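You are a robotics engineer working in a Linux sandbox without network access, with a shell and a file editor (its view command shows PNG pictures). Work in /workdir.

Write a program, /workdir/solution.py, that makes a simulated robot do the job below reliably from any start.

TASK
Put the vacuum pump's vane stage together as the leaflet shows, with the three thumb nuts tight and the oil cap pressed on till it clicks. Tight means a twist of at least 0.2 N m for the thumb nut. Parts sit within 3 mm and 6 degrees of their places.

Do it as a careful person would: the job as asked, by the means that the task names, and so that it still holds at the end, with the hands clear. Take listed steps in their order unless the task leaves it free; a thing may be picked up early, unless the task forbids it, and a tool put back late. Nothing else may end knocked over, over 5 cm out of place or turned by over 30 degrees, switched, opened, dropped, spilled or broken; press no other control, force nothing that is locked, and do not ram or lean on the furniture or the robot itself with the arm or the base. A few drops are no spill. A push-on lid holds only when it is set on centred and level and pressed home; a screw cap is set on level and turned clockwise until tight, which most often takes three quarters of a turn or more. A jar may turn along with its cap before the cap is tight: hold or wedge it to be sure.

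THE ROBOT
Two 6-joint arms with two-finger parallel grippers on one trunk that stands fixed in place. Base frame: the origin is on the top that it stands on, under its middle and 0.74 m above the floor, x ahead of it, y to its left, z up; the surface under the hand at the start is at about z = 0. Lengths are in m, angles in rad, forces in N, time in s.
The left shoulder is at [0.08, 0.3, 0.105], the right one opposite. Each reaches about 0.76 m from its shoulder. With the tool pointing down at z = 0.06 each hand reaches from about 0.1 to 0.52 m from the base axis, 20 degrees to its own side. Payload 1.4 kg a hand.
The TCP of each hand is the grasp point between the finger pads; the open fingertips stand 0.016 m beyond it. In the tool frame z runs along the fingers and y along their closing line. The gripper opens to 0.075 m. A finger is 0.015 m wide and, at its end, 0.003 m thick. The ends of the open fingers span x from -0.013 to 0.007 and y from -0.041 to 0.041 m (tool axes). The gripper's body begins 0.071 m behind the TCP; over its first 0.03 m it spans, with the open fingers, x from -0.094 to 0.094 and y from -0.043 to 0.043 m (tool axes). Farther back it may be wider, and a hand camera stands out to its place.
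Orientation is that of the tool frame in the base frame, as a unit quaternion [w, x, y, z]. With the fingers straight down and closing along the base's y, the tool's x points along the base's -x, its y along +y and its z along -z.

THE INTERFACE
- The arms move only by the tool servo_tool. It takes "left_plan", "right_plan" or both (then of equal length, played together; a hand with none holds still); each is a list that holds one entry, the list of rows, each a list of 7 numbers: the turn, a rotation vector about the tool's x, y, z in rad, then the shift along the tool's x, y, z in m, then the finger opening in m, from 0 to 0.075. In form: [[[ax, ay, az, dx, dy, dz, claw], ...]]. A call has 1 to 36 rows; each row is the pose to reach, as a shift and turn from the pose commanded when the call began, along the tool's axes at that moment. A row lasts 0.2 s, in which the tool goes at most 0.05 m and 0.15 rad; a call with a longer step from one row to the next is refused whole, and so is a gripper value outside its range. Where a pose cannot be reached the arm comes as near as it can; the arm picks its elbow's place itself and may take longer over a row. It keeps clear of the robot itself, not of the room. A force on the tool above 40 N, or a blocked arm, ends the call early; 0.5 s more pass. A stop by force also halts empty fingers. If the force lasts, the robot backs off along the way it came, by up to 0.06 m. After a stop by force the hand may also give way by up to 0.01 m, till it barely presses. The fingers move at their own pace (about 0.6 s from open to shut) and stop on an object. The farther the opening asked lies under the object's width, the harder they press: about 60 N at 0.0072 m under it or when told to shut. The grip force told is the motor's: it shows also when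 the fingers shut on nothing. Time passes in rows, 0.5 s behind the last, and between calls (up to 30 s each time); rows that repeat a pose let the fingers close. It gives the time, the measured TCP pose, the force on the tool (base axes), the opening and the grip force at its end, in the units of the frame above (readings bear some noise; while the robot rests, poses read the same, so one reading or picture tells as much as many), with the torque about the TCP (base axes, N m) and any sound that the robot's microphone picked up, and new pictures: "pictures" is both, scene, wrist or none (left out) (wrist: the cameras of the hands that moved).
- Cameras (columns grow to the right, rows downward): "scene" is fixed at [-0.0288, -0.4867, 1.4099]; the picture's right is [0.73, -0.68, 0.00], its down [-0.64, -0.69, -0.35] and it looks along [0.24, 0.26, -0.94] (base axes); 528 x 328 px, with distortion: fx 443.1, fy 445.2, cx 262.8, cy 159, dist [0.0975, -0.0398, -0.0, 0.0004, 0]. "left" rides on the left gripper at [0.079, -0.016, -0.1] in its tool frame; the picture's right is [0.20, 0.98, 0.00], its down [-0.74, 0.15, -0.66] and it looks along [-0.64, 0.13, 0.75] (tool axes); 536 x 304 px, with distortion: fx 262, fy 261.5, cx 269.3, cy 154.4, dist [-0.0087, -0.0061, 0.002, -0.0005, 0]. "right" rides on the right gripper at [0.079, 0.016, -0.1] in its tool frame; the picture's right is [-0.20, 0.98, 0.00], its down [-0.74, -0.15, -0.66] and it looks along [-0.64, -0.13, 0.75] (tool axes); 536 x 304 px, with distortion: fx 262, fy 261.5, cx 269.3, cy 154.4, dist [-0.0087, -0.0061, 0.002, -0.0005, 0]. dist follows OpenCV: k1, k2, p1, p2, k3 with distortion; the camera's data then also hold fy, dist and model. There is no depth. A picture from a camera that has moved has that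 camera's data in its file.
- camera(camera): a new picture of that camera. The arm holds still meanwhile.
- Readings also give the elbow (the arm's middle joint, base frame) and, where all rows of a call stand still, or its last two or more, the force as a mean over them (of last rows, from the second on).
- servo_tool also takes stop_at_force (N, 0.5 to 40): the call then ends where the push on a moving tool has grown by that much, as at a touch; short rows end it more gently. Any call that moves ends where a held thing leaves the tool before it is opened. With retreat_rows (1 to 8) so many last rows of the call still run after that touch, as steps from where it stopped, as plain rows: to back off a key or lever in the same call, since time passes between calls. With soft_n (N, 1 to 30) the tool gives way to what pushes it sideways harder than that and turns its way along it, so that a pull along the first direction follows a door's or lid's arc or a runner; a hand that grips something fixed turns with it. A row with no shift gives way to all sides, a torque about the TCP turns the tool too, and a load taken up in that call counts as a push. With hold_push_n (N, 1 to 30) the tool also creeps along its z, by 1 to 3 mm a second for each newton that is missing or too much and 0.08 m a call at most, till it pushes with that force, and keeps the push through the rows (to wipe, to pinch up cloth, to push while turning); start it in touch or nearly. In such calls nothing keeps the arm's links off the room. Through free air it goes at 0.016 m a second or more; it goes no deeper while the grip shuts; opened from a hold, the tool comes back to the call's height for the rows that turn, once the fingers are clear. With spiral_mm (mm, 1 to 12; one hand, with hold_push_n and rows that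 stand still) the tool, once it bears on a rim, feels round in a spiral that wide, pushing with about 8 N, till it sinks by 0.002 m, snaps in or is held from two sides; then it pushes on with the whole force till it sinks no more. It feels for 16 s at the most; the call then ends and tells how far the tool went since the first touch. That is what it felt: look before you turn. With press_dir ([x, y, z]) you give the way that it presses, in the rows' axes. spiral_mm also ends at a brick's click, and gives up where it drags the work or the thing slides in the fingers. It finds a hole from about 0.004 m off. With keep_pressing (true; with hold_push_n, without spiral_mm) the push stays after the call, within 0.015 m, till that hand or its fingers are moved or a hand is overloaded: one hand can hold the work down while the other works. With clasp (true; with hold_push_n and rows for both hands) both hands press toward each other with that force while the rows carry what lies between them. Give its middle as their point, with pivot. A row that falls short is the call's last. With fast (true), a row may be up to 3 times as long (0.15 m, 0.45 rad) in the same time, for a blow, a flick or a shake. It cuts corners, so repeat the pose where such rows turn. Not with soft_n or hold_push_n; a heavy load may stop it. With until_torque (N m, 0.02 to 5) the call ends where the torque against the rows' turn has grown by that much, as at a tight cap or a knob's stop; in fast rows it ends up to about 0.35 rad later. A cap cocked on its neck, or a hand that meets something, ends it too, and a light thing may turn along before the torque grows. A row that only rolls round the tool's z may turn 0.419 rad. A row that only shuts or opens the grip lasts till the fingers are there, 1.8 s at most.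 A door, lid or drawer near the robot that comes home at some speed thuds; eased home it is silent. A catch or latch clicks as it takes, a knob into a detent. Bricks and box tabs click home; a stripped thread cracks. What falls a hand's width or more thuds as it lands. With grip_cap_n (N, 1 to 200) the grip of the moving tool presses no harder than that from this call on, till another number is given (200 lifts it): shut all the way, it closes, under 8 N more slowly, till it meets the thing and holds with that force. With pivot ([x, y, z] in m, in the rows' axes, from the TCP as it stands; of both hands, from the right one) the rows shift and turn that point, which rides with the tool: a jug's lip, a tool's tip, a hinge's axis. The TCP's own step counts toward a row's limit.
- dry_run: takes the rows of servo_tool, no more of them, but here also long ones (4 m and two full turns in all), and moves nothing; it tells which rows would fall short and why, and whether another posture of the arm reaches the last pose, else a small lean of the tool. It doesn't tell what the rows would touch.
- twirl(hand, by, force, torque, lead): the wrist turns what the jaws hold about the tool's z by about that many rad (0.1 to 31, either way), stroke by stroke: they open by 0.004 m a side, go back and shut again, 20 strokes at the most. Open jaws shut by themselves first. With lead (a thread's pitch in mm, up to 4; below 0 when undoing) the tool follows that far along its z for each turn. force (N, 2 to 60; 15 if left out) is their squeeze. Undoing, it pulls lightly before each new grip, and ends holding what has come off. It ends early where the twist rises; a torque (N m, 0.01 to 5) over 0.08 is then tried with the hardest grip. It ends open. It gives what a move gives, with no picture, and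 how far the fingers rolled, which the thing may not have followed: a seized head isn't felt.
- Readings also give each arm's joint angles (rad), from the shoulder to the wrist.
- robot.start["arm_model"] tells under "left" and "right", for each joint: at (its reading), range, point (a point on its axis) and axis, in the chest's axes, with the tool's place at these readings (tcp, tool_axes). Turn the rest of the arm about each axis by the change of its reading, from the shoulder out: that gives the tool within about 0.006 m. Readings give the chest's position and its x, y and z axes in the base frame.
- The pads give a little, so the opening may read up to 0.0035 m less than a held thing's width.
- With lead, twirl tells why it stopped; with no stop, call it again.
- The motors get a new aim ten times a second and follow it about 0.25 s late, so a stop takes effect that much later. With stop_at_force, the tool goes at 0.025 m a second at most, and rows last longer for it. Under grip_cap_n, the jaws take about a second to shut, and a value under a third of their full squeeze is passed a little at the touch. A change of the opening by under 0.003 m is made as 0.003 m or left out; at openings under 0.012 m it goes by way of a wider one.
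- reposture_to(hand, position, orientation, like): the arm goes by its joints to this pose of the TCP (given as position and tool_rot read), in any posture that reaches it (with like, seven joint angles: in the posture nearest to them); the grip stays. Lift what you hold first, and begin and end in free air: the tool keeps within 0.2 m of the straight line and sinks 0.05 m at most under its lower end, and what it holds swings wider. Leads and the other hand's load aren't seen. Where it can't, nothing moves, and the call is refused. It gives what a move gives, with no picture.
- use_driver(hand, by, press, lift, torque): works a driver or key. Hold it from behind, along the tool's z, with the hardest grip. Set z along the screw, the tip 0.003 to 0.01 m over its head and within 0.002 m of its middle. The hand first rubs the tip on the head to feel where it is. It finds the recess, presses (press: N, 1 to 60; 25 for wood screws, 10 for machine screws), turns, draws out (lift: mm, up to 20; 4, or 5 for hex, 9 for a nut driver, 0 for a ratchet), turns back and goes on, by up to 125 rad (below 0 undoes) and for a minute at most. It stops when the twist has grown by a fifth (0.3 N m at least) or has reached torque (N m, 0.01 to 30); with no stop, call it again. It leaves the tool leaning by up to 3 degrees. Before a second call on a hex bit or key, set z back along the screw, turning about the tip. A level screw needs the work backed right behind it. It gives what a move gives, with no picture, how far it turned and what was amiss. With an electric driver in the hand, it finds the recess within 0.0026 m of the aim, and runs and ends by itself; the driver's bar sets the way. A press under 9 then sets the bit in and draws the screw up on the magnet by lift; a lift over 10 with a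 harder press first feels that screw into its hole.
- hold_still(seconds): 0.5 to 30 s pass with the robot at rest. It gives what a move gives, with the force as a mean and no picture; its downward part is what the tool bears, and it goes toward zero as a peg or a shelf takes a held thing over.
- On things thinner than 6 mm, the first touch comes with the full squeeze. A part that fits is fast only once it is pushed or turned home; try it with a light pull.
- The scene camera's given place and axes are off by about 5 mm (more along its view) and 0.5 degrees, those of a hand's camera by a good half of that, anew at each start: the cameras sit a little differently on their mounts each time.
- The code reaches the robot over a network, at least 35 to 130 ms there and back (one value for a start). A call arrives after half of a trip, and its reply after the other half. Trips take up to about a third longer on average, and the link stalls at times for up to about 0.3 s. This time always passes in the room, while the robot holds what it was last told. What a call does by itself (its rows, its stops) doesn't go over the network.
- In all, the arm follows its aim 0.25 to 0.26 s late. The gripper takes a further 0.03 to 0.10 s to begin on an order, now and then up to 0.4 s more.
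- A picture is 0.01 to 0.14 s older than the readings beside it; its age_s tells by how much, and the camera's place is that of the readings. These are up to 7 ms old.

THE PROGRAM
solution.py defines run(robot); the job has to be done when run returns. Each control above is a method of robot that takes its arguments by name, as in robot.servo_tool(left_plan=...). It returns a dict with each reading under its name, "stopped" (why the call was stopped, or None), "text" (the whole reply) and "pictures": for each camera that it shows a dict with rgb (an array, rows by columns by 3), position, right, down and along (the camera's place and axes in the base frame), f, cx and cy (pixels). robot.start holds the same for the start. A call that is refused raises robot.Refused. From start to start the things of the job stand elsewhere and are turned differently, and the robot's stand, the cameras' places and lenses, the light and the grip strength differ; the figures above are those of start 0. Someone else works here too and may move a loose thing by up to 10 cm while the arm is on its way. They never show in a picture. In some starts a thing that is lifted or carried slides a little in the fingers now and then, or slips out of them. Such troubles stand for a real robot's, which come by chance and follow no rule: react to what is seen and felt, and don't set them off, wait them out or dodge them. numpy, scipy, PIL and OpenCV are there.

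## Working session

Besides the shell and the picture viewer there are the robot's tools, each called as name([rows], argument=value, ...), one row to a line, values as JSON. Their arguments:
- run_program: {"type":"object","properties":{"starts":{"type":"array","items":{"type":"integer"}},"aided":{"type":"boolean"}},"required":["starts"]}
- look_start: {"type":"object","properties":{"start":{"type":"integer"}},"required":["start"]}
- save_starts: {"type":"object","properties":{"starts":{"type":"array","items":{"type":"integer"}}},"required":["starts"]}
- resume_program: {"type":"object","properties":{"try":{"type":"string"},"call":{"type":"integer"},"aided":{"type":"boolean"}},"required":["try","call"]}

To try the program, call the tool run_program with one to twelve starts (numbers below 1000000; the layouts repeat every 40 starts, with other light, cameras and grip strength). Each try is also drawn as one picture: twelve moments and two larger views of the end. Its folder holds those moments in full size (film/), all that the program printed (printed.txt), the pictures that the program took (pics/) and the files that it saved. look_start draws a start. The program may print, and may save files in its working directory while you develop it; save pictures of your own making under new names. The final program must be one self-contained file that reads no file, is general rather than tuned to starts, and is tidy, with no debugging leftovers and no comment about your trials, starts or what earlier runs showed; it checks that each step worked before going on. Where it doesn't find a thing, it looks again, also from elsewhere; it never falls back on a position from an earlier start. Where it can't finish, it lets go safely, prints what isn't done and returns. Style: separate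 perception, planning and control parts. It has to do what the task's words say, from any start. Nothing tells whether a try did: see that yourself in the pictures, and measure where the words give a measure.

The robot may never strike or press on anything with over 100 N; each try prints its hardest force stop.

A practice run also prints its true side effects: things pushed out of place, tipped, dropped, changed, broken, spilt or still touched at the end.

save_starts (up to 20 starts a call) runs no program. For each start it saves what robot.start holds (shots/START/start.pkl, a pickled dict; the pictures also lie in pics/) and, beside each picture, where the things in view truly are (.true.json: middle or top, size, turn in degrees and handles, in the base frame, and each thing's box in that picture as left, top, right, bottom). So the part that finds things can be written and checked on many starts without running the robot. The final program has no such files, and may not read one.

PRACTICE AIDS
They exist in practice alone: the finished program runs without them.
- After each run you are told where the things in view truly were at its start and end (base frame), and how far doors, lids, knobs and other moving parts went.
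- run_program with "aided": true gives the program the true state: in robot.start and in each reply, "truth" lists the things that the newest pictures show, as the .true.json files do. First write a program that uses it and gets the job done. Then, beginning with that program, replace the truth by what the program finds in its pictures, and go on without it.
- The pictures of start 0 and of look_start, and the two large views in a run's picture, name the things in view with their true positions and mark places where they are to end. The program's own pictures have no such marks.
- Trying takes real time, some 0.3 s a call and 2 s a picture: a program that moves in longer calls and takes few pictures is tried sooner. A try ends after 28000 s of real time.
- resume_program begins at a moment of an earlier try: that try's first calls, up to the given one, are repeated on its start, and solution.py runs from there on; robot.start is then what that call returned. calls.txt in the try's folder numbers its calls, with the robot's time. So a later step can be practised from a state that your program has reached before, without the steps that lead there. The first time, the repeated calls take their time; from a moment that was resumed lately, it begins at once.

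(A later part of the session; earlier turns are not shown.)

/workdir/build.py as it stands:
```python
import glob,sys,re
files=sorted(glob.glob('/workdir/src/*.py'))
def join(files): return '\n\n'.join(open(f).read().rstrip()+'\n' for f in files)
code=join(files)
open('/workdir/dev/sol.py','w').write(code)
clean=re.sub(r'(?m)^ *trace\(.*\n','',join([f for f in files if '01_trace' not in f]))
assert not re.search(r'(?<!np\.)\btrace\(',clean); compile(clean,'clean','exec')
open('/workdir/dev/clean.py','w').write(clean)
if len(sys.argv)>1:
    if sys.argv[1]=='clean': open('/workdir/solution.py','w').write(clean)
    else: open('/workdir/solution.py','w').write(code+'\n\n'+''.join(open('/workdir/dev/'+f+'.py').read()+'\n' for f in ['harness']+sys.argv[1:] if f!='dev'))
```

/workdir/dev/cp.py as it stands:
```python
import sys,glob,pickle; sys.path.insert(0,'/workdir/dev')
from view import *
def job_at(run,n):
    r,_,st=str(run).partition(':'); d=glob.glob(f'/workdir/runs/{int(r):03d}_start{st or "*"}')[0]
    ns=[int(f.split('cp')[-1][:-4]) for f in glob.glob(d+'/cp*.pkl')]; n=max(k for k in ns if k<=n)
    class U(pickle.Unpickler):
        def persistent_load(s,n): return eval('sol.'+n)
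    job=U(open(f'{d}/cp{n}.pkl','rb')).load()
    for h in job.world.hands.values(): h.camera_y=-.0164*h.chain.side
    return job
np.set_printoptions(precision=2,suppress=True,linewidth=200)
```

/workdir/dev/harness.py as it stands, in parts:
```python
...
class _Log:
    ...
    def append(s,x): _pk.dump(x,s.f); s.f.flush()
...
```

View /workdir/runs/051_start321/film.png

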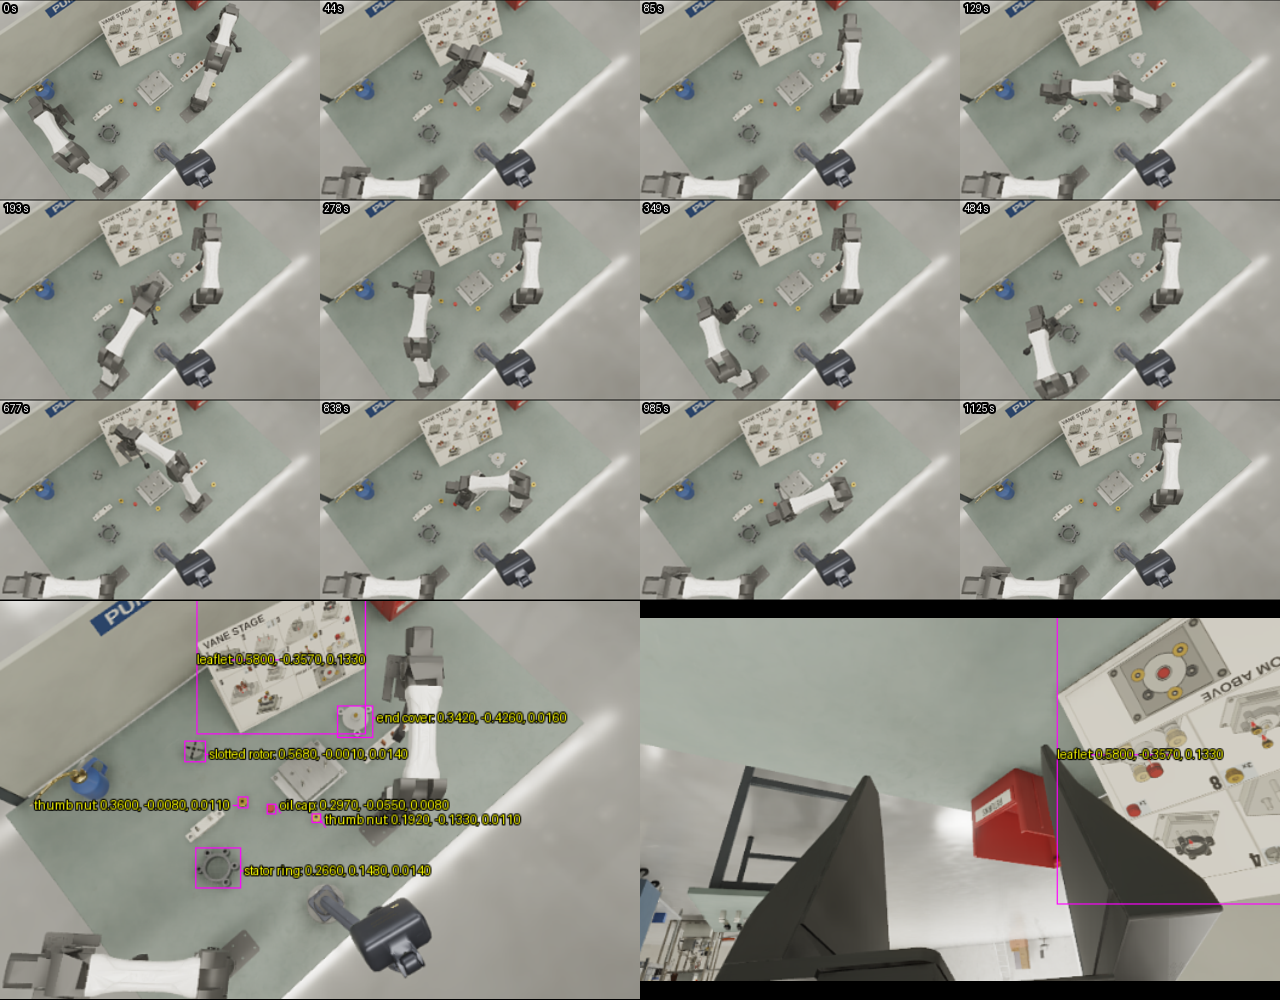

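```bash
cd /workdir && cat src/25_kinds.py && cat src/35_world.py
```

```text
ALL_ROUND = np.arange(0, 360, 15)
PITCHES = (-38, -30, -20, -10, 0, 10, 20, 30, 40, 50)
SWEEP = 0.019  # how far off its middle the wide open fingers may come down on a small thing
SLANTS = (-90, -70, -55, -45, -40, 45, 50, 60, 70, 80, 90)


def pinches(yaws, width, floor, top, at=(0, 0), cost=0.0, pitches=PITCHES, wall=False):
    """Ways to pinch a thing from above between two heights: (tool pose in the thing, width, cost).
    The fingers close level, across the yaw, and may lean about their closing line. On a curved
    wall the middle of the pads, which widen backward, goes to the given spot."""
    found = []
    for yaw, pitch in itertools.product(np.asarray(yaws) * DEG, np.asarray(pitches) * DEG):
        beyond = ((top - floor) / 2 - FINGER_FRONT * abs(np.sin(pitch))) / np.cos(pitch)
        aside = wall * (top - floor) / 2 * np.tan(40 * DEG - pitch)
        tool = (shift(np.array([*at, (top + floor) / 2]) * MM) @ spin(Z, yaw) @ shift(-aside * MM, 0, 0)
                @ spin(Y, -pitch) @ DOWN @ shift(0, 0, (beyond - FINGER[0, 0]) * MM))
        found.append((tool, width * MM, cost))
    return found


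def slanted_pinches(yaws, width, floor, depth):
    """Pinches that suit a thing both standing and lying, and so can turn it from one to the other. The
    fingertips reach down its axis to the floor, and past the axis by the depth."""
    found = []
    for yaw, pitch in itertools.product(np.asarray(yaws) * DEG, SLANTS):
        tool, side = spin(Y, -pitch * DEG) @ DOWN, np.sign(pitch)
        x, _, z = apply(tool, FINGER_TIP).T
        found.append((spin(Z, yaw) @ shift(side * (depth * MM - max(side * x)), 0, floor * MM - min(z)) @ tool,
                      width * MM, 3.0))
    return found


def end_pinches(length, radius, floor, roll=0):
    """Pinches on the two ends of a lying thing."""
    lying = shift(0, 0, radius * MM) @ spin(X, np.pi / 2) @ spin(Z, roll * DEG) @ shift(0, 0, -length / 2 * MM)
    return [(inverse(lying) @ tool, width, 4.0)
            for tool, width, _ in pinches((0, 180), length, floor, 2 * radius, pitches=(-20, 0, 20, 40))]


def lug_pinches():
    """Pinches across a lug of the cover, from beyond its rim or from its flat side, which can turn it over."""
    return [(shift(np.array([*STUDS[0], COVER_MM / 2]) * MM) @ spin(Y, slant * DEG) @ spin(Z, yaw) @ DOWN
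             @ shift(0, 0, (5 - FINGER[0, 0]) * MM), 21.6 * MM, 3.0)
            for slant in range(90, 151, 10) for yaw in (0, np.pi)]


def from_below(grips, height):
    """The same grips from the other end of a thing."""
    return [(shift(0, 0, height * MM) @ spin(X, np.pi) @ tool, width, cost + 1) for tool, width, cost in grips]


def any_colour(r, g, b):
    return r >= 0


def brass(r, g, b):
    return (g > 1.18 * b) & (r > g) & (g > 0.7 * r)


def red(r, g, b):
    return r > 1.3 * g


def brown(r, g, b):
    return r > 1.16 * g


def glinting(r, g, b):
    """Thin streaks that are brighter than what lies beside them."""
    return g > 1.15 * cv2.morphologyEx(g, cv2.MORPH_OPEN, np.ones((13, 13)))


class Kind:
    """A kind of thing.
    turns: the turns about its axis that change nothing. Each of them repeats the given grips.
    sweeps: grips that may also begin off its middle, so that the fingers draw it out of a tight spot.
    falls: the tilts and rolls in which it may lie after a fall; reversible: its two ends are alike.
    topples: the tilts and rolls from which it tips back upright when it is let go.
    crowns: the places on top where to press it. weight: in kg.
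    proof, colour, spots: what a find must show: a share of its outline, and a colour at some spots
    (or not that colour, if it is plain). lenience: how much less of a share does after a long search."""

    def __init__(self, name, shape, turns=(0,), grips=(), sweeps=(), falls=(), topples=(), reversible=False,
                 crowns=((0, 0),), weight=0.0, proof=0.7, lenience=0.13, colour=any_colour, spots=None, plain=False):
        self.name, self.shape, self.reversible, self.weight = name, shape, reversible, weight
        self.turns, self.round = spin(Z, np.asarray(turns) * DEG), len(turns) > 4
        grips = [(*grip, 0.0) for grip in grips]
        grips += [(tool, width, cost + 3, aside) for tool, width, cost in sweeps for aside in (-SWEEP, SWEEP)]
        self.grips = np.array([turn @ grip[0] for turn in self.turns for grip in grips])
        self.widths, self.costs, self.asides = (np.tile([grip[k] for grip in grips], len(turns)) for k in (1, 2, 3))
        self.rests = [self.resting(tilt * DEG, roll * DEG) for tilt, roll in [(0, 0), *falls]]
        self.topples = [self.resting(tilt * DEG, roll * DEG) for tilt, roll in topples]
        self.crowns = np.array([(x * MM, y * MM, shape.corners[:, 2].max()) for x, y in crowns])
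        around = shape.middle + 0.4 * shape.radius * np.array(list(itertools.product((-1, 0, 1), repeat=3)))
        self.proof, self.lenience, self.colour, self.plain = proof, lenience, colour, plain
        self.spots = around if spots is None else np.array(spots) * MM

    def resting(self, tilt, roll):
        """Its pose on a level top."""
        T = spin(X, tilt) @ spin(Z, roll) @ shift(-self.shape.middle * Z)
        return shift(0, 0, -self.shape.lowest(T)) @ T

    def yaws(self, rest):
        """The yaws in which it looks different when it rests so. A reversible thing lies top toward the robot."""
        if abs(rest[2, 2]) < 0.99:
            return -np.arange(0, np.pi if self.reversible else 2 * np.pi, 3.5 * MM / self.shape.radius)
        return np.zeros(1) if self.round else np.arange(0, 2 * np.pi / len(self.turns), 4.5 * MM / self.shape.radius)


def both_ends(grips, height):
    return grips + from_below(grips, height)


LEAFLET = Kind("leaflet", leaflet_shape(), proof=0.92, lenience=0.0)
PUMP = Kind("pump base", pump_shape(), proof=0.75, lenience=0.1)
PIN_RACK = Kind("pin rack", rack_shape(15, 38, 14.8, 60), (0, 180), proof=0.82, lenience=0.06, colour=brown,
                spots=[(0, -19, 20), (0, 19, 20)], plain=True)
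VANE_RACK = Kind("vane rack", rack_shape(16, 74, 12.5, 94), (0, 180), proof=0.74, lenience=0.0, colour=brown,
                 spots=np.add(VANE_PLACES, (0, 0, 20)))
PIN = Kind("dowel pin", pin_shape(), ALL_ROUND, falls=[(90, 0)], reversible=True,
           proof=0.74, lenience=0.06, colour=glinting, spots=[(0, 0, z) for z in range(4, 31, 2)],
           grips=pinches([0], 8, 19, 34) + both_ends(slanted_pinches([0], 8, 15, 2.9), 34) + end_pinches(34, 4, 1.1))
ROTOR = Kind("rotor", rotor_shape(), (0, 90, 180, 270), crowns=[(11, 11), (-11, -11)], weight=0.3,
             falls=[(90, roll) for roll in (0, 22, 45, 68)], reversible=True,
             grips=pinches((30, 45, 60), 52, 10, 28) + both_ends(slanted_pinches((30, 60), 52, 8, 9), 28))
RING = Kind("stator ring", ring_shape(), crowns=[(30, 17), (0, 34), (-34, 0), (0, -34), (30, -17)], weight=0.5, grips=[
    grip for a in (30, 90, 150, 165, 180, 195, 210, 270, 330)
    for grip in pinches((a - 90, a + 90), 11, 15, 28, 32.9 * np.array([np.cos(a * DEG), np.sin(a * DEG)]), wall=True)])
VANE = Kind("vane", vane_shape(), (0, 180), falls=[(90, 0), (90, 90)], reversible=True,
            colour=brown, spots=[(0, 0, 9), (0, 0, 18)],
            grips=pinches([0], 5.6, 17, 27) + pinches([90], 15.4, 17, 27, cost=1.5)
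            + end_pinches(27, 2.8, 1.1) + end_pinches(27, 7.7, 3, roll=90)
            + both_ends(slanted_pinches([0], 5.6, 14.5, 6) + slanted_pinches([90], 15.4, 14.5, 1.8), 27))
COVER = Kind("end cover", cover_shape(), (0, 120, 240), falls=[(145, 90)], topples=[(66, 90)], weight=0.13,
             grips=pinches(range(0, 120, 15), 27.5, 11, 23) + lug_pinches())
NUT = Kind("thumb nut", nut_shape(), ALL_ROUND, falls=[(90, 0), (68.3, 0), (180, 0)], colour=brass,
           grips=pinches([0], 26, 9, 22) + slanted_pinches([0], 26, 9, 8) + end_pinches(22, 13, 5)
           + from_below(pinches([0], 26, 2, 11) + slanted_pinches([0], 26, 2, 8), 22),
           sweeps=pinches([0], 26, 11, 22, pitches=PITCHES[:4]))
CAP = Kind("oil cap", cap_shape(), ALL_ROUND, falls=[(90, 0), (180, 0)], colour=red,
           grips=both_ends(pinches([0], 22, 4, 16) + slanted_pinches([0], 22, 4, 7), 16) + end_pinches(16, 11, 4),
           sweeps=pinches([0], 22, 6, 16, pitches=PITCHES[:4]))
NUT_STEP = 5 * DEG
NUT_SWEEPS = [np.array([grip[0] for grip in pinches(np.arange(720, 0, -NUT_STEP / DEG), 26, 9, 22, pitches=[pitch])])
              for pitch in (15, 25, 5, 35)]
NUT_OPENING = 0.042
FINGERTIPS = np.array([grip[0] for grip in pinches(ALL_ROUND, 0, 0, 0, pitches=(0, 10, 20, 30))])
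CONTENTS = {PIN_RACK: (PIN, PIN_PLACES), VANE_RACK: (VANE, VANE_PLACES)}
def in_work_area(points):
    """Whether an arm can get to a thing there."""
    x, y, _ = points.T
    return (np.hypot(x - 0.06, abs(y) - 0.3) < 0.71) & (x > -0.05) & (x < 0.7)


class Thing(Frame):
    """A thing of the job. Its parent is the hand that holds it, the thing it sits in, or None."""

    def __init__(self, belief, kind, parent, local, sigma):
        super().__init__(belief, parent, local, sigma)
        self.kind, self.shape, self.name = kind, kind.shape, kind.name
        self.seen = None  # in the newest picture: True, False (missing) or None (out of sight)
        self.fitted = False
        self.barred = {}  # for each hand, the grips that have not worked where it is now
        self.misses = 0  # how often the fingers have come down on it there in vain

    def is_small_and_loose(self):
        return self.parent is None and self.shape.radius < 0.04

    def bar(self, hand, k):
        """Rules out a grip, and those that are much like it."""
        alike = np.linalg.norm(self.kind.grips - self.kind.grips[k], axis=(1, 2)) < 0.15
        self.barred[hand] = self.barred.get(hand, False) | alike & (self.kind.asides == self.kind.asides[k])

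    def middle(self):
        return apply(self.pose(), self.shape.middle[None])[0]

    def jolt(self):
        """The covariance of what a push or a slide may do to the pose between two pictures."""
        if isinstance(self.parent, Hand):
            from_pads = adjoint(inverse(self.local) @ shift(0, 0, 0.008))
            return from_pads @ np.diag(np.square([0.01, 0.07, 0.02, 1.5 * MM, 0.15 * MM, 2 * MM])) @ from_pads.T
        if self.parent is None and len(self.kind.grips):
            return level(self.pose(), spread(0.1, 4, 2.5, 0.1))
        return np.diag(spread(1, 2, 1, 1) ** 2)


class World:
    """Both hands and all things found so far."""

    def __init__(self):
        self.belief = Belief()
        self.hands = {name: Hand(self.belief, name) for name in ("left", "right")}
        self.things, self.picture, self.viewer = [], None, None
        self.lost_near, self.picked_from, self.lenience = None, {}, {}

    def add(self, kind, local, sigma, parent=None):
        self.things.append(Thing(self.belief, kind, parent, local, sigma))
        return self.things[-1]

    def all(self, kind):
        return [thing for thing in self.things if thing.kind is kind]

    def distance(self, points, but=None, size=0.0):
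        """How far each point is from the nearest known thing that is bigger than a size."""
        distances = [thing.shape.distance(apply(inverse(thing.pose()), points))
                     for thing in self.things if thing is not but and thing.shape.radius > size]
        return np.min([np.ones(len(points)), *distances], axis=0)

    def nip(self, hand, thing, point, sigma):
        """Notes that the pads hold the thing, and have drawn a point of it to their middle."""
        self.picked_from[thing.kind] = [thing.pose()]
        thing.barred, thing.misses, thing.fitted = {}, 0, False
        local = inverse(hand.pose()) @ thing.pose()
        thing.put(hand, shift(-apply(local, point[None])[0] * Y) @ local, sigma)
        hand.held, hand.held_gap = thing, hand.gap

    def grasp(self, hand, thing, k):
        """Notes that the pads hold the thing in one of its proper grips, and have squared it up."""
        grip = thing.kind.grips[k]
        closing, point = grip[:3, 1], grip[:3, 3]
        self.nip(hand, thing, point, spread(1.2, 3, 0.7 + 20 * thing.shape.radius, 0.5))
        rows = np.array([np.r_[np.cross(point, closing), closing] / (0.15 * MM),
                         np.r_[np.cross(Z, closing), 0, 0, 0] / (0.3 * DEG)])
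        self.belief.update(hand, thing, inverse(grip), rows.T @ rows)

    def release(self, hand, thing, parent, local, sigma):
        """Notes where a thing has been let go, or has slipped out."""
        thing.put(parent, local, sigma)
        hand.held = None
        if thing not in self.things:
            self.things.append(thing)

    def lose(self, thing):
        """Forgets a thing that is no longer where it was, but for where to begin looking."""
        self.things.remove(thing)
        self.lost_near = thing.middle() * [1, 1, 0.2]
        if isinstance(thing.parent, Hand):
            thing.parent.held = None

    def touch(self, thing, height):
        """Notes that a held thing stands on something at a height. A picture tells its distance poorly,
        so the estimate gives way along the line of sight."""
        T = thing.pose()
        ray = unit(T[:3, 3] - thing.parent.camera.pose()[:3, 3])
        slide = np.clip((height - T[2, 3]) / ray[2], -0.005, 0.005)
        thing.local = thing.local @ shift(T[:3, :3].T @ ray * slide * 0.7)

    def blockers(self, hand, thing=None):
        """What may hide the thing from the hand's camera, with the poses in that camera."""
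        into = inverse(hand.camera.pose())
        found = [(hand.fingers(), inverse(hand.camera.local))]
        for other in self.things:
            if other is not thing:
                if thing is not None:
                    a, b = (apply(into @ t.pose(), t.shape.middle[None])[0] for t in (thing, other))
                    if angle_between(a, b) > 1.3 * (thing.shape.radius / norm(a) + other.shape.radius / norm(b)):
                        continue
                found.append((other.shape, into @ other.pose()))
        return found

    def look(self, hand, data):
        """Brings the estimates in line with a new picture from the hand's camera."""
        self.picture, self.viewer = Picture(data, covered_rows=48), hand
        if hand.held is None and hand.gap > 0.014 and hand.finger_looks < 8:
            self.sight_fingers(hand)
        eye = hand.camera.pose()[:3, 3]
        for thing in sorted(self.things, key=lambda t: norm(t.pose()[:3, 3] - eye) / min(t.shape.radius, 0.1)):
            thing.seen = self.sight(hand, thing, overview=eye[2] > 0.33)

    def sight_fingers(self, hand):
        T, J = self.belief.relation(hand.camera, hand)
        fit = fit_shape(self.picture, hand.fingers(), T, 2 * J @ self.belief.cov @ J.T)
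        if fit and fit.support > 0.6:
            self.belief.update(hand.camera, hand, fit.T, 0.3 * fit.information, 0.3 * fit.pull)
            hand.finger_looks += 1

    def sight(self, hand, thing, overview):
        """Fits a known thing to the newest picture. Tells whether it is there; None if that doesn't show."""
        T, J = self.belief.relation(hand.camera, thing)
        cov = J @ self.belief.cov @ J.T
        doubt = np.sqrt(np.trace(cov[3:, 3:]))
        if overview:
            if thing.parent is not None or norm(T[:3, 3]) > 0.65 or doubt > 1.5 * thing.shape.radius:
                return None
        elif thing.kind is LEAFLET or norm(T[:3, 3]) > 0.22 + 3 * thing.shape.radius:
            return None
        blockers, jolt = self.blockers(hand, thing), thing.jolt()
        fit = fit_shape(self.picture, thing.shape, T, 2 * cov + 0.05 * jolt, blockers)
        if fit is None or fit.length < 30 + min(1.2 * thing.shape.radius / MM, 150):
            return None
        if fit.support < 0.7:
            moved = fit_shape(self.picture, thing.shape, T, 2 * cov + jolt, blockers)
            if moved and moved.support > fit.support + 0.05 + 6 / fit.length:
                fit = moved
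        trace("sight", hand, thing, fit, T, cov)
        if fit.support < (self.proof(thing.kind, fit, 0.7) if doubt > 0.01 else 0.45):
            return thing.parent is hand and fit.length > 400 and self.regain(hand, thing, blockers)
        if fit.surprise(T, cov) > 25:
            if not len(thing.kind.grips):
                self.belief.loosen(hand.slot[12:], 2 * hand.SLACK)
            elif fit.support < 0.6 or fit.surprise(T, cov + 4 * jolt) > 25:
                return None
            else:
                size = next(s for s in (0.03, 0.1, 0.3, 1, 4) if s == 4 or fit.surprise(T, cov + s * jolt) < 10)
                self.belief.cov[np.ix_(thing.slot, thing.slot)] += size * jolt
        trust = 0.2 if overview else 1.0
        self.belief.update(hand.camera, thing, fit.T, trust * fit.information, trust * fit.pull)
        return True

    def may_lean(self, kind):
        return kind in (RING, COVER) and self.lost_near is not None

    def proof(self, kind, fit, usual):
        """The share of an outline that has to show. A leaning disc shows less, but a long outline seldom
        fits by chance."""
        return min(usual - self.lenience.get(kind, 0.0), 0.58 if self.may_lean(kind) and fit.length > 600 else 1.0)

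    def regain(self, hand, thing, blockers):
        """Looks for a big held thing that has slid or tipped far in the fingers. Tells whether it shows."""
        pads, cov = shift(0, 0, 0.008), thing.jolt() + np.diag(spread(2, 2, 0.4, 0.4) ** 2)
        slides = [pads @ twist([roll, tilt, 0, 0, 0, z]) @ inverse(pads)
                  for roll, tilt, z in itertools.product((-0.15, 0, 0.15), (-0.3, 0, 0.3), (0, 0.008, 0.014))]
        fits = [fit_shape(self.picture, thing.shape, inverse(hand.camera.local) @ slide @ thing.local, cov, blockers)
                for slide in slides]
        fit = max(fits, key=lambda fit: fit.support if fit and fit.length > 400 else 0)
        trace("regain", fit and fit.support)
        if not fit or fit.support < 0.5:
            return False
        thing.put(hand, hand.camera.local @ fit.T, spread(3, 3, 3, 3))
        self.belief.update(hand.camera, thing, fit.T, fit.information, fit.pull)
        return True

    def shows_colour(self, thing, spots):
        """Whether the newest picture has the colour of a thing at some spots of it."""
        spots = apply(inverse(self.viewer.camera.pose()) @ thing.pose(), spots)
        in_view = self.picture.shows(self.picture.project(spots)).all()
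        return in_view and self.picture.shows_colour(thing.kind.colour, spots)

    def sort_ends(self, cap):
        """Turns the estimate of the cap end for end if its dark bore says so. Tells whether an end shows."""
        T, middle = inverse(self.viewer.camera.pose()) @ cap.pose(), cap.shape.middle
        facing = unit(inverse(T)[:3, 3] - middle)[2]
        if abs(facing) < 0.45:
            return False
        radii = np.reshape([2.5 * MM, 8.5 * MM], (2, 1, 1))
        rings = apply(T, middle * (1 + np.sign(facing)) + spin(Z, ALL_ROUND * DEG)[:, :3, 0] * radii)
        inner, outer = np.median(self.picture.sample(self.picture.rgb, self.picture.project(rings))[..., 0], axis=1)
        trace("cap end", round(facing, 2), round(inner), round(outer))
        if (inner < 0.7 * outer) != (facing < 0):
            cap.turn_by(shift(2 * middle) @ spin(X, np.pi))
        return True

    def sort_lugs(self, ring):
        """Turns the estimate of the ring by whole lugs if the newest picture shows the gap between them elsewhere."""
        T, turns = inverse(self.viewer.camera.pose()) @ ring.pose(), spin(Z, np.arange(6) * np.pi / 3)
        blockers, cov = self.blockers(self.viewer, ring), np.diag(spread(0.5, 0.5, 0.5, 0.5) ** 2)
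        fits = [Outline(self.picture, ring.shape, way, blockers).refine(way, way, cov, (1.5,)) for way in T @ turns]
        evidence = np.array([(fit.support - 0.4) * fit.length for fit in fits])
        trace("lugs", (evidence - evidence[0]).round(), round(unit(inverse(T)[:3, 3])[2], 2))
        if unit(inverse(T)[:3, 3])[2] > 0.5 and evidence.max() > evidence[0] + 15:
            ring.turn_by(turns[evidence.argmax()])

    # ---- finding things. Once one has been lost, they may lie any way, and on top of others.

    def discover(self, kind):
        """Adds a thing of the kind if the newest picture shows one that isn't known yet."""
        camera, shape = self.viewer.camera.pose(), kind.shape
        blockers, fits = self.blockers(self.viewer), []
        tilt, yaw = (2.5, 3) if self.lost_near is None else (5, 6)
        streaks = lying_pins(self.picture, camera) if kind is PIN else []
        for k, T in enumerate(streaks + self.candidates(camera, kind)):
            prior = inverse(camera) @ T
            ray = np.r_[0, 0, 0, unit(inverse(prior)[:3, 3])] * 0.012
            cov = level(T, spread(tilt, yaw, 2 + 10 * shape.radius, 0.1)) + np.outer(ray, ray)
            fit = fit_shape(self.picture, shape, prior, cov, blockers)
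            if fit is not None and fit.length > 0.4 * Outline(self.picture, shape, fit.T).length:
                fit.support += 0.4 * (k < len(streaks))
                fits.append((fit, T))
        fits.sort(key=lambda f: 6 / f[0].length - f[0].support)
        rays = [apply(fit.T, shape.middle[None])[0] for fit, _ in fits]
        for k, (fit, T) in enumerate(fits):
            beaten = any(angle_between(better, rays[k]) * norm(better) < min(shape.radius, 0.04) for better in rays[:k])
            if not beaten and self.is_convincing(kind, fit) and not self.may_be_known(kind, rays[k]):
                return self.admit(kind, fit, T)
        return None

    def candidates(self, camera, kind):
        """Rough poses at which the newest picture may show a thing of the kind."""
        if kind is LEAFLET:
            places = np.mgrid[0.3:0.75:0.008, -0.7:0.7:0.008, 0:1].reshape(3, -1).T
            return scan(self.picture, camera, *upper_edges(kind.shape, np.eye(4)), places,
                        spin(Z, np.arange(-0.6, 0.6, 0.03)), 8)
        table = np.mgrid[-0.15:0.72:0.004, -0.85:0.85:0.004, 0:1].reshape(3, -1).T
        seen = apply(inverse(camera), table)
        table = table[(room_in_view(seen) > -0.06) & (norm(seen) < min(0.64, 1.8 * camera[2, 3])) & in_work_area(table)]
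        found, places = list(self.picked_from.get(kind, ())), self.resting_places(table, kind)
        for rest in kind.rests[:1 if self.lost_near is None else None]:
            middles = apply(inverse(camera), places + apply(rest, kind.shape.middle[None]))
            likely = room_in_view(middles) > 0.005
            if len(kind.grips):
                spots = middles[likely, None] + (kind.spots - kind.shape.middle) * rest[2, 2]
                likely[likely] = self.picture.shows_colour(kind.colour, spots)
            found += scan(self.picture, camera, *upper_edges(kind.shape, rest), places[likely],
                          spin(Z, kind.yaws(rest)) @ rest, 8)
        if self.may_lean(kind):
            found += leaning_discs(self.picture, camera, kind.shape, self.leaning_places(camera, table))
        return found

    def leaning_places(self, camera, table):
        """Places in view, above some places of the table, for the middle of a disc that leans or stands on edge."""
        places = np.concatenate([table + height * Z for height in np.arange(0.022, 0.12, 0.016)])
        places = places[(room_in_view(apply(inverse(camera), places)) > -0.01) & (STAND.distance(places) > 0.012)]
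        room = self.distance(places, size=0.04)
        borne = (places[:, 2] < 0.06) | (room < 0.035)
        return places[(room > 0.004) & borne & (self.distance(places, size=0.2) > 0.045)]

    def resting_places(self, table, kind):
        """Free places, at or above some places of the table, on which a thing of the kind may rest."""
        places = table
        for thing in self.things if self.lost_near is not None else ():
            T = thing.pose()
            for solid in thing.shape.solids:
                top = solid.corners[:, 2].max() * Z
                above = solid.distance(apply(inverse(T), table) * [1, 1, 0] + top) < 0.3 * kind.shape.radius
                places = np.r_[places, table[above] + T[2, 3] * Z + top]
        return places[self.distance(places + 3 * MM * Z, size=0.7 * kind.shape.radius) > 2 * MM]

    def is_convincing(self, kind, fit):
        if (fit.support < self.proof(kind, fit, kind.proof)
                or self.picture.shows_colour(kind.colour, apply(fit.T, kind.spots)) == kind.plain):
            return False
        if kind is LEAFLET:
            return fit.length > 200 and np.linalg.eigvalsh(fit.information[3:5, 3:5]).min() > (2 * MM) ** -2
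        T = self.viewer.camera.pose() @ fit.T
        middle = apply(T, kind.shape.middle[None])
        room = min(self.distance(middle, size=0.7 * kind.shape.radius)[0], STAND.distance(middle)[0] + 0.01)
        unhidden = 0.8 if self.lost_near is None else 0.55
        return (in_work_area(middle)[0] and room > min(middle[0, 2] - kind.shape.lowest(T), 0.014) / 4
                and np.mean(room_in_view(apply(fit.T, kind.shape.corners)) > -0.008) > self.proof(kind, fit, 0.85)
                and fit.length > unhidden * Outline(self.picture, kind.shape, fit.T).length)

    def may_be_known(self, kind, middle):
        """Whether a known thing of the kind may have its middle there, in the frame of the camera."""
        for thing in self.all(kind):
            T, J = self.belief.relation(self.viewer.camera, thing)
            J, miss = T[:3, :3] @ J[3:], middle - apply(T, kind.shape.middle[None])[0]
            cov = J @ self.belief.cov @ J.T + np.eye(3) * (4 * MM) ** 2 + np.outer(middle, middle) * 0.04 ** 2
            if miss @ np.linalg.solve(cov, miss) < 14:
                return True
        return False

    def admit(self, kind, fit, T):
        """Adds a thing that was fitted near the pose T. It rests on the table unless it leans or overhangs another."""
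        camera = self.viewer.camera
        footprint = apply(camera.pose() @ fit.T, kind.shape.skin) * [1, 1, 0] + 4 * MM * Z
        overhangs = self.lost_near is not None and self.distance(footprint).min() < -2 * MM
        if overhangs or self.may_lean(kind) and T[2, 2] < 0.99:
            thing = self.add(kind, T, spread(10, 10, 50, 5))
        else:
            yaw = 0.1 if len(kind.yaws(T)) == 1 else 20
            thing = self.add(kind, shift(0, 0, -kind.shape.lowest(T)) @ T, spread(0.05, yaw, 50, 0.2))
            if kind is ROTOR:  # on its rim, it may rest at any roll
                self.belief.loosen(thing.slot[2:3], 12 * DEG)
        self.belief.update(camera, thing, fit.T, 0.2 * fit.information, 0.2 * fit.pull)
        thing.seen = True
        trace("found", kind.name, round(fit.support, 2), round(fit.length), (thing.middle() / MM).round(1), thing.pose()[:3, 2].round(2), round(yaw_of(thing.pose()) / DEG))
        for other in self.things[:-1]:
            if (other.parent is None and other.shape.radius < 0.7 * kind.shape.radius
                    and self.distance(other.middle()[None], but=other)[0] < 0):
                self.things.remove(other)  # it was only a part of this one
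        if kind in CONTENTS:
            content, places = CONTENTS[kind]
            for place in places:
                self.add(content, shift(np.array(place) * MM), spread(0.7, 1, 0.4, 0.2), thing)
        return thing
```

```bash
cd /workdir && python - <<'E'
import glob,cv2,numpy as np,os
fs=sorted(glob.glob('runs/051_start321/pics/*.png'))
print(len(fs),[os.path.basename(f)[:-4] for f in fs][:70])
sel=[f for f in fs if 'left' in f][1:17]
ims=[]
for f in sel:
    im=cv2.resize(cv2.imread(f),(402,228),interpolation=cv2.INTER_AREA); cv2.putText(im,os.path.basename(f)[:3],(5,20),0,0.7,(0,0,255),2); ims.append(im)
cv2.imwrite('tmp/a.png',np.vstack([np.hstack(ims[i:i+4]) for i in range(0,16,4)]))
E
```

```text
196 ['000_left', '000_right', '000_scene', '002_left', '005_right', '007_right', '011_right', '014_right', '017_right', '020_right', '022_right', '028_left', '031_left', '034_left', '036_left', '042_right', '046_right', '050_right', '053_right', '057_right', '060_right', '063_right', '066_right', '070_right', '073_right', '076_right', '079_right', '082_right', '085_right', '091_left', '093_left', '096_left', '098_left', '100_left', '103_left', '105_left', '108_left', '112_left', '113_left', '116_left', '118_left', '120_left', '123_left', '125_left', '128_left', '130_left', '132_left', '133_left', '134_left', '137_left', '141_right', '144_right', '146_right', '151_left', '154_left', '156_left', '158_left', '160_left', '161_left', '167_left', '168_left', '171_left', '174_left', '177_left', '179_left', '182_left', '185_left', '188_left', '190_left', '193_left']
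```

View /workdir/tmp/a.png

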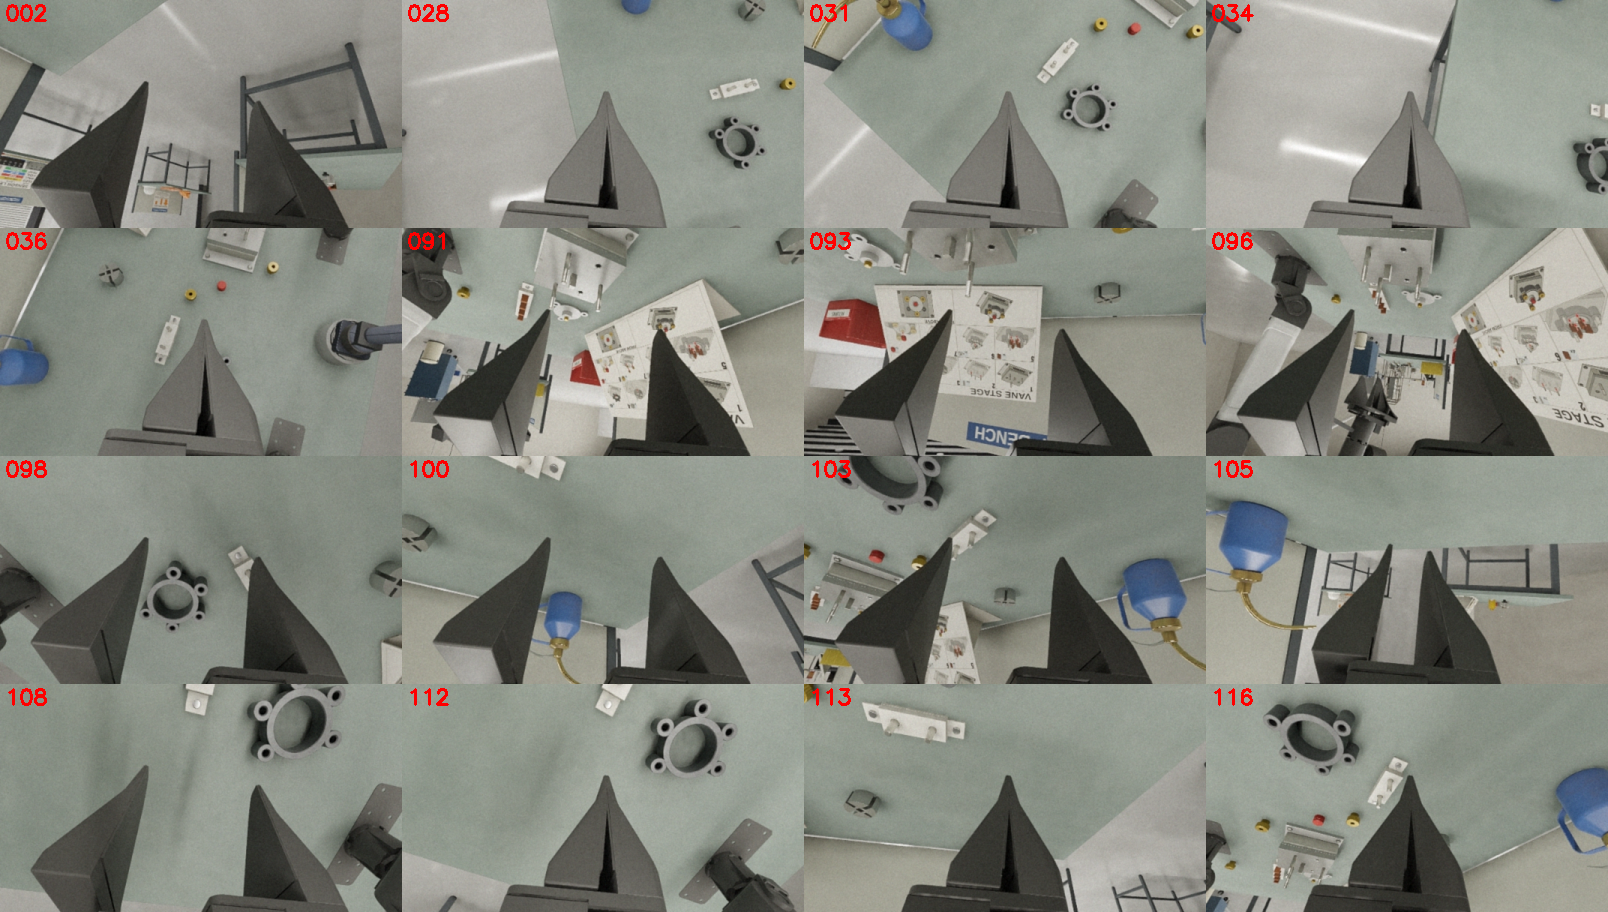

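```bash
cd /workdir && cat dev/surv.py dev/full.py; python build.py full surv && sed -n 1,53p src/70_job.py && sed -n 100,173p src/70_job.py
```

```text
_dr=dev_run
def run(robot):
    Job.finish=lambda s: None
    _dr(robot,stop=lambda job,seat: True)
def dev_run(robot,resume=None,first=None,stop=None):
    robot=Logged(robot)
    job=restore(resume,robot) if resume else Job(robot); W[0]=job.world
    try:
        if not resume: job.log=[]; job.persist('table',job.survey); checkpoint(job)
        if first: first(job)
        for k,seat in enumerate(job.seats()):
            if k<len(job.log): seat.__dict__.update(job.log[k].__dict__); continue
            if stop and stop(job,seat): break
            job.complete(seat); job.log.append(seat); say('DONE',seat.kind.name);  checkpoint(job)
    except Exception: say(_tb.format_exc()); print(_tb.format_exc()[-150:])
    try:
        job.finish()
        if 'truth' in robot.start: robot.camera(camera='scene')
    except Exception: say(_tb.format_exc()); print(_tb.format_exc()[-150:])
run=dev_run
# ======================================================================================
# The job
# ======================================================================================

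PARTS = {PIN: 2, ROTOR: 1, RING: 1, VANE: 4, COVER: 1, NUT: 3, CAP: 1}
ON_THE_TABLE = {PUMP: 1, LEAFLET: 1, RING: 1, COVER: 1, VANE_RACK: 1, PIN_RACK: 1, ROTOR: 1, NUT: 3, CAP: 1}
PUSH_FIT = 27.0  # N, enough for the tightest dowel or cap
TIGHT = 0.2  # N m, the least twist of a nut
THREAD = 6.8 * 2 * np.pi  # the most that a nut turns before it is down
HOME = 0.002  # how far from its place a part may seem to be


class Job:
    def __init__(self, robot):
        self.world = World()
        self.planner = Planner(self.world)
        self.lookout = Lookout(self.world, self.planner)
        self.arms = {name: Arm(robot, self.world, hand) for name, hand in self.world.hands.items()}
        self.to_do = dict(PARTS)

    # ---- the steps of the leaflet

    def seats(self):
        """The seats in their order. The first two nuts come up again, to be tried once the third is down."""
        def at(x, y, z):
            return shift(x * MM, y * MM, z * MM)
        pump, = self.world.all(PUMP)
        for x, y in DOWELS:
            yield Seat(PIN, pump, at(x, y, -12), mouth=12, push=PUSH_FIT)
        yield Seat(ROTOR, pump, at(*SHAFT, 0), mouth=24.5)
        yield Seat(RING, pump, at(0, 0, 0), mouth=STUD_MM, release=14)
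        for quarter in spin(Z, np.arange(4) * np.pi / 2):
            yield Seat(VANE, self.world.all(ROTOR)[0], quarter @ at(18.5, 0, 0), mouth=STAGE_MM, release=15)
        yield Seat(COVER, pump, at(0, 0, STAGE_MM), mouth=STUD_MM - STAGE_MM)
        nuts = [Seat(NUT, pump, at(x, y, STAGE_MM + COVER_MM), mouth=14.5, release=7.5) for x, y in STUDS]
        yield from nuts + nuts[:2]
        yield Seat(CAP, self.world.all(COVER)[0], at(0, 0, 23.2), mouth=8, push=PUSH_FIT)

    def assemble(self):
        self.persist("table", self.survey)
        for seat in self.seats():
            self.complete(seat)

    def complete(self, seat):
        def step():
            if not seat.done:
                self.fill(seat)
            if seat.kind is NUT:
                self.screw_down(seat)
        self.persist(seat.kind.name, step, seat)
        self.to_do[seat.kind] -= not seat.done
        seat.done = True

        if not thing.seen:
            self.confirm(arm, thing)

    def back_off(self, seat):
        """Gets the hands clear of the work, and puts down what they hold."""
        for arm in self.arms.values():
            if not is_parked(arm.hand):
                if arm.hand.held is None and arm.is_gripping():
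                    arm.open_by(0.007)
                self.get_clear(arm)
                if arm.hand.held is not None:
                    self.set_down(arm, self.planner.spare_seat(arm.hand.held, seat))

    def finish(self):
        """Lets go, takes both hands away, and tells what is left undone."""
        for arm in self.arms.values():
            with contextlib.suppress(Trouble):
                if arm.hand.held is not None:
                    self.back_off(None)
                if not is_parked(arm.hand):
                    self.travel(arm, PARKED)
        undone = ", ".join(f"{count} x {kind.name}" for kind, count in self.to_do.items() if count)
        print(f"Not done: {undone}." if undone else "The vane stage is together, the nuts are tight and the cap is on.")

    # ---- getting about

    def get_clear(self, arm):
        """Lifts the hand out of the work: straight up as far as the wrist can, then by shoulder and elbow alone."""
        for _ in range(2):
            try:
                arm.rise(APPROACH, learn=False)
            except Trouble:
                arm.follow([arm.hand.q, self.planner.raised(arm.hand, arm.hand.q, APPROACH)], learn=False)

    def travel(self, arm, goal, opening=None, look=False):
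        if opening is not None and not self.planner.may_open(arm.hand, opening):
            trace("no room to open")
            self.get_clear(arm)
        path = self.planner.route(arm.hand, goal, max(arm.hand.gap, opening or 0))
        if opening is not None:
            arm.opening = opening
        arm.follow(path, look=look)

    def use(self, hand):
        """The arm of a hand, once the other arm is out of its way."""
        for arm in self.arms.values():
            if arm.hand is not hand and not is_parked(arm.hand):
                self.travel(arm, PARKED)
        return self.arms[hand.name]

    def arm_near(self, point):
        return self.use(min(self.world.hands.values(),
                            key=lambda hand: norm(point - hand.chain.base) + 0.1 * is_parked(hand)))

    def close_in(self, arm, target, tolerance):
        """Brings the tool to a target, checking by sight. The target is a function, as each picture may shift it."""
        misses, setbacks = [], 0
        while True:
            misses.append(norm((target() - arm.hand.pose())[:3, 3]))
            trace("at grip", untwist(inverse(arm.hand.pose()) @ target()) / np.repeat([DEG, MM], 3))
            setbacks += len(misses) > 1 and misses[-1] > 0.8 * min(misses[:-1])
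            if misses[-1] < tolerance or setbacks == 3:
                break
            arm.nudge(target(), target()[:3, 3], spread(1.5, 1.5, 1, 1), look=True)
        if misses[-1] > tolerance + 0.0025:
            raise Trouble("the fingers do not get to it")

    # ---- finding things

    def survey(self):
        for arm in self.arms.values():
            arm.follow(between([arm.hand.q, self.planner.raised(arm.hand, arm.hand.q, 0.1), PARKED]), look=True)
        self.search(ON_THE_TABLE)
```

run_program(starts=[321], aided=true)

```text
start 321: the program ran to its end; ended at 88 s after 26 calls; force stops 0; side effects: none; picture: runs/052_start321/film.png
truly, at the start (base frame, m): dowel pin middle [0.38, 0.132, 0.021], turned -90.0 degrees; slotted rotor middle [0.568, -0.001, 0.014], turned -143.0 degrees; stator ring middle [0.266, 0.148, 0.014], turned -156.0 degrees; vane middle [0.23, -0.383, 0.018], turned 0.0 degrees; vane middle [0.23, -0.421, 0.018], turned 0.0 degrees; vane middle [0.23, -0.459, 0.018], turned 0.0 degrees; vane middle [0.23, -0.497, 0.018], turned 0.0 degrees; end cover middle [0.342, -0.426, 0.016], turned 174.0 degrees; thumb nut middle [0.092, -0.459, 0.011], turned 121.0 degrees; thumb nut middle [0.192, -0.133, 0.011], turned -104.0 degrees; thumb nut middle [0.36, -0.008, 0.011], turned 19.0 degrees; oil cap middle [0.297, -0.055, 0.008], turned 24.0 degrees; oil can middle [0.66, 0.3, 0.093], turned -75.0 degrees
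truly, at the end (base frame, m): dowel pin middle [0.38, 0.132, 0.021], turned -90.0 degrees; dowel pin middle [0.38, 0.088, 0.021], turned -90.0 degrees; slotted rotor middle [0.568, -0.001, 0.014], turned -143.0 degrees; stator ring middle [0.266, 0.148, 0.014], turned -156.0 degrees; vane middle [0.23, -0.383, 0.018], turned 0.0 degrees; vane middle [0.23, -0.421, 0.018], turned 0.0 degrees; vane middle [0.23, -0.459, 0.018], turned 0.0 degrees; vane middle [0.23, -0.497, 0.018], turned 0.0 degrees; end cover middle [0.342, -0.426, 0.016], turned 174.0 degrees; thumb nut middle [0.092, -0.459, 0.011], turned 121.0 degrees; thumb nut middle [0.192, -0.133, 0.011], turned -104.0 degrees; thumb nut middle [0.36, -0.008, 0.011], turned 19.0 degrees; oil cap middle [0.297, -0.055, 0.008], turned 24.0 degrees; leaflet middle [0.58, -0.357, 0.133], turned -101.0 degrees
```

```bash
cd /workdir && cat runs/052_start321/trace.txt | cut -c1-150 | grep -v "servo_tool\|reposture" | head -90; cat runs/051_start321/pics/028_left.json; cat runs/052_start321/calls.txt | tr '\n' ';'; cat dev/replay.py dev/survrep.py
```

```text
[6] found leaflet 0.99 272 [ 628.3 -319.9  132.5] [-0.  0.  1.] -12
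[6] found rotor 0.7 318 [577.5  26.7  14. ] [ 0. -0.  1.] 39
[6] found thumb nut 0.82 92 [363.8   8.7  11. ] [-0. -0.  1.] 0
[8]      see leaflet   sup 0.94 len  438 chi  37.1 [  1.9  -3.3   2.    3.  -34.2   4. ]
[8]      see thumb nut sup 0.82 len   98 chi   2.0 [-0.5 -0.5 -0.4  0.3 -0.5 -5. ]
[8] found pump base 0.86 756 [ 277.1 -195.7   51.5] [0. 0. 1.] 0
[8] found thumb nut 0.85 98 [ 168.8 -130.2   11. ] [ 0. -0.  1.] 0
[8] found oil cap 0.72 78 [274.  -54.6   8. ] [ 0. -0.  1.] 0
[10]      see pump base sup 0.84 len  967 chi  16.8 [-1.1  0.9  0.2  2.5  1.2  0.9]
[10]      see leaflet   sup 0.88 len  326 chi   3.4 [ 0.2  0.1  0.1  0.1  2.5 -0.8]
[10]      see thumb nut sup 0.83 len  118 chi   0.2 [ 0.  -0.  -0.   0.2  0.4 -0.1]
[10] found end cover 0.8 504 [ 330.6 -414.3   15.5] [ 0. -0.  1.] 24
[11]      see pump base sup 0.72 len  388 chi   3.3 [-0.3  0.3  0.2 -0.2 -2.   0.3]
[11]      see leaflet   sup 0.84 len  310 chi   4.0 [-0.2 -0.4  0.   0.7  1.4  3.5]
[11]      see rotor     sup 0.82 len  214 chi   0.3 [-0.  -0.  -0.6  0.   0.4  0.1]
[11]      see thumb nut sup 0.86 len  100 chi   0.4 [-0.  -0.  -0.  -0.4  0.1 -0.1]
[11]      see thumb nut sup 0.83 len   94 chi   0.3 [ 0.   0.   0.2 -0.1  0.6 -0.1]
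[11]      see oil cap   sup 0.80 len   82 chi   1.4 [ 0.  -0.   0.1  0.3  1.4  0. ]
[11] found stator ring 0.81 668 [260.  142.7  14. ] [ 0. -0.  1.] -68
[11] found pin rack 0.93 166 [373.1 100.9   7.4] [ 0. -0.  1.] 178
[15]      see stator ri sup 0.83 len  740 chi   1.5 [ 0.  -0.2  2.7 -4.1 13.1 -2.8]
[15]      see pin rack  sup 0.93 len  188 chi   0.5 [-0.1  0.4  0.  -0.4 -1.8  1.5]
[15]      see thumb nut sup 0.83 len  108 chi   0.2 [-0.   0.1 -0.  -0.4 -0.4 -0.7]
[17]      see stator ri sup 0.81 len  710 chi   2.0 [ 0.2 -0.7 -0.1  4.8 -3.6  0.4]
[17]      see pin rack  sup 0.97 len  156 chi   1.2 [ 0.1  0.2 -0.3  0.2  0.9  1.5]
[17]      see rotor     sup 0.80 len  340 chi   0.0 [-0.  -0.   0.1  0.3 -0.   0.1]
[17]      see thumb nut sup 0.86 len  104 chi   0.6 [-0.1  0.  -0.  -0.3 -0.3  0.4]
[17]      see oil cap   sup 0.76 len  100 chi   3.2 [-0.3  0.1 -0.  -0.7 -1.1  1.1]
[19]      see stator ri sup 0.82 len  638 chi   1.6 [-0.2  0.1  0.1 -0.6 -1.3 -1.2]
[19]      see pin rack  sup 0.95 len  142 chi   0.8 [ 0.  -0.1 -0.   0.1 -0.6 -0.2]
[23]      see leaflet   sup 0.99 len  222 chi   0.8 [-0.3 -0.1  0.2  0.5 -0.5  0.2]
[23] found thumb nut 0.87 116 [  64.2 -460.5   11. ] [ 0. -0.  1.] 0
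[25]      see leaflet   sup 0.82 len  180 chi   2.5 [-0.3  0.  -0.4 -1.3 -1.4 -0.2]
[25]      see end cover sup 0.77 len  572 chi  19.5 [-0.2  0.5 -0.1 -1.9 -3.9  1.9]
[25] found vane rack 0.84 334 [ 210.3 -443.5    6.3] [0. 0. 1.] 179
[25] CHECKPOINT
[26]   camera right rows 0 t None gap None F None M None  {'taken': ''}
{"position": [0.307, 0.4402, 0.4563], "right": [-0.2258, -0.9739, -0.023], "down": [-0.9573, 0.2262, -0.1801], "along": [0.1805, -0.0186, -0.9834], "f": 262.0, "cx": 269.3, "cy": 154.4, "fy": 261.5, "dist": [-0.0087, -0.0061, 0.002, -0.0005, 0], "model": "radial", "age_s": 0.029}1 0.8 s reposture_to;2 4.2 s servo_tool;3 5.0 s reposture_to;4 8.4 s servo_tool;5 9.7 s reposture_to;6 13.8 s servo_tool;7 22.1 s reposture_to;8 25.1 s servo_tool;9 31.9 s reposture_to;10 34.1 s servo_tool;11 41.1 s servo_tool;12 45.3 s reposture_to;13 49.6 s servo_tool;14 50.5 s reposture_to;15 55.5 s servo_tool;16 58.1 s reposture_to;17 61.6 s servo_tool;18 64.1 s reposture_to;19 67.7 s servo_tool;20 70.1 s reposture_to;21 75.0 s servo_tool;22 75.9 s reposture_to;23 81.5 s servo_tool;24 83.8 s reposture_to;25 86.5 s servo_tool;26 87.5 s camera;from cp import *
class End(Exception): pass
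class Replay:
    class Refused(Exception): pass
    def __init__(s,LOG,n,last): s.LOG,s.n,s.last,s.start=LOG,n,last,None
    def __getattr__(s,name):
        def call(**k):
            s.n+=1
            while s.LOG[s.n][0]=='camera': s.n+=1
            if s.n>s.last: raise End
            assert s.LOG[s.n][0]==name,(s.n,name,s.LOG[s.n][0])
            if isinstance(s.LOG[s.n][2],str): raise s.Refused(s.LOG[s.n][2])
            return s.LOG[s.n][2]
        return call
def replay(run,n,last,hook=None):
    LOG,EV=load(run); r,_,st=run.partition(':'); d=glob.glob(f'/workdir/runs/{int(r):03d}_start{st}')[0]
    n=max(k for k in [int(f.split('cp')[-1][:-4]) for f in glob.glob(d+'/cp*.pkl')] if k<=n)
    job=job_at(run,n); robot=Replay(LOG,n,last)
    for a in job.arms.values(): a.robot=robot
    if hook: hook(job,robot)
    try:
        for k,seat in enumerate(job.seats()):
            if k<len(job.log): seat.__dict__.update(job.log[k].__dict__); continue
            job.complete(seat)
    except (End,Impasse): pass
    return job
from replay import *
def survey_replay(run,hook,last=10**6):
    LOG,EV=load(run); robot=Replay(LOG,0,min(last,len(LOG)-1)); robot.start=LOG[0][2]
    job=Job(robot); hook(job,robot)
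    try: job.survey()
    except (End,Impasse,AssertionError) as e: print('end',type(e).__name__,e)
    return job
```

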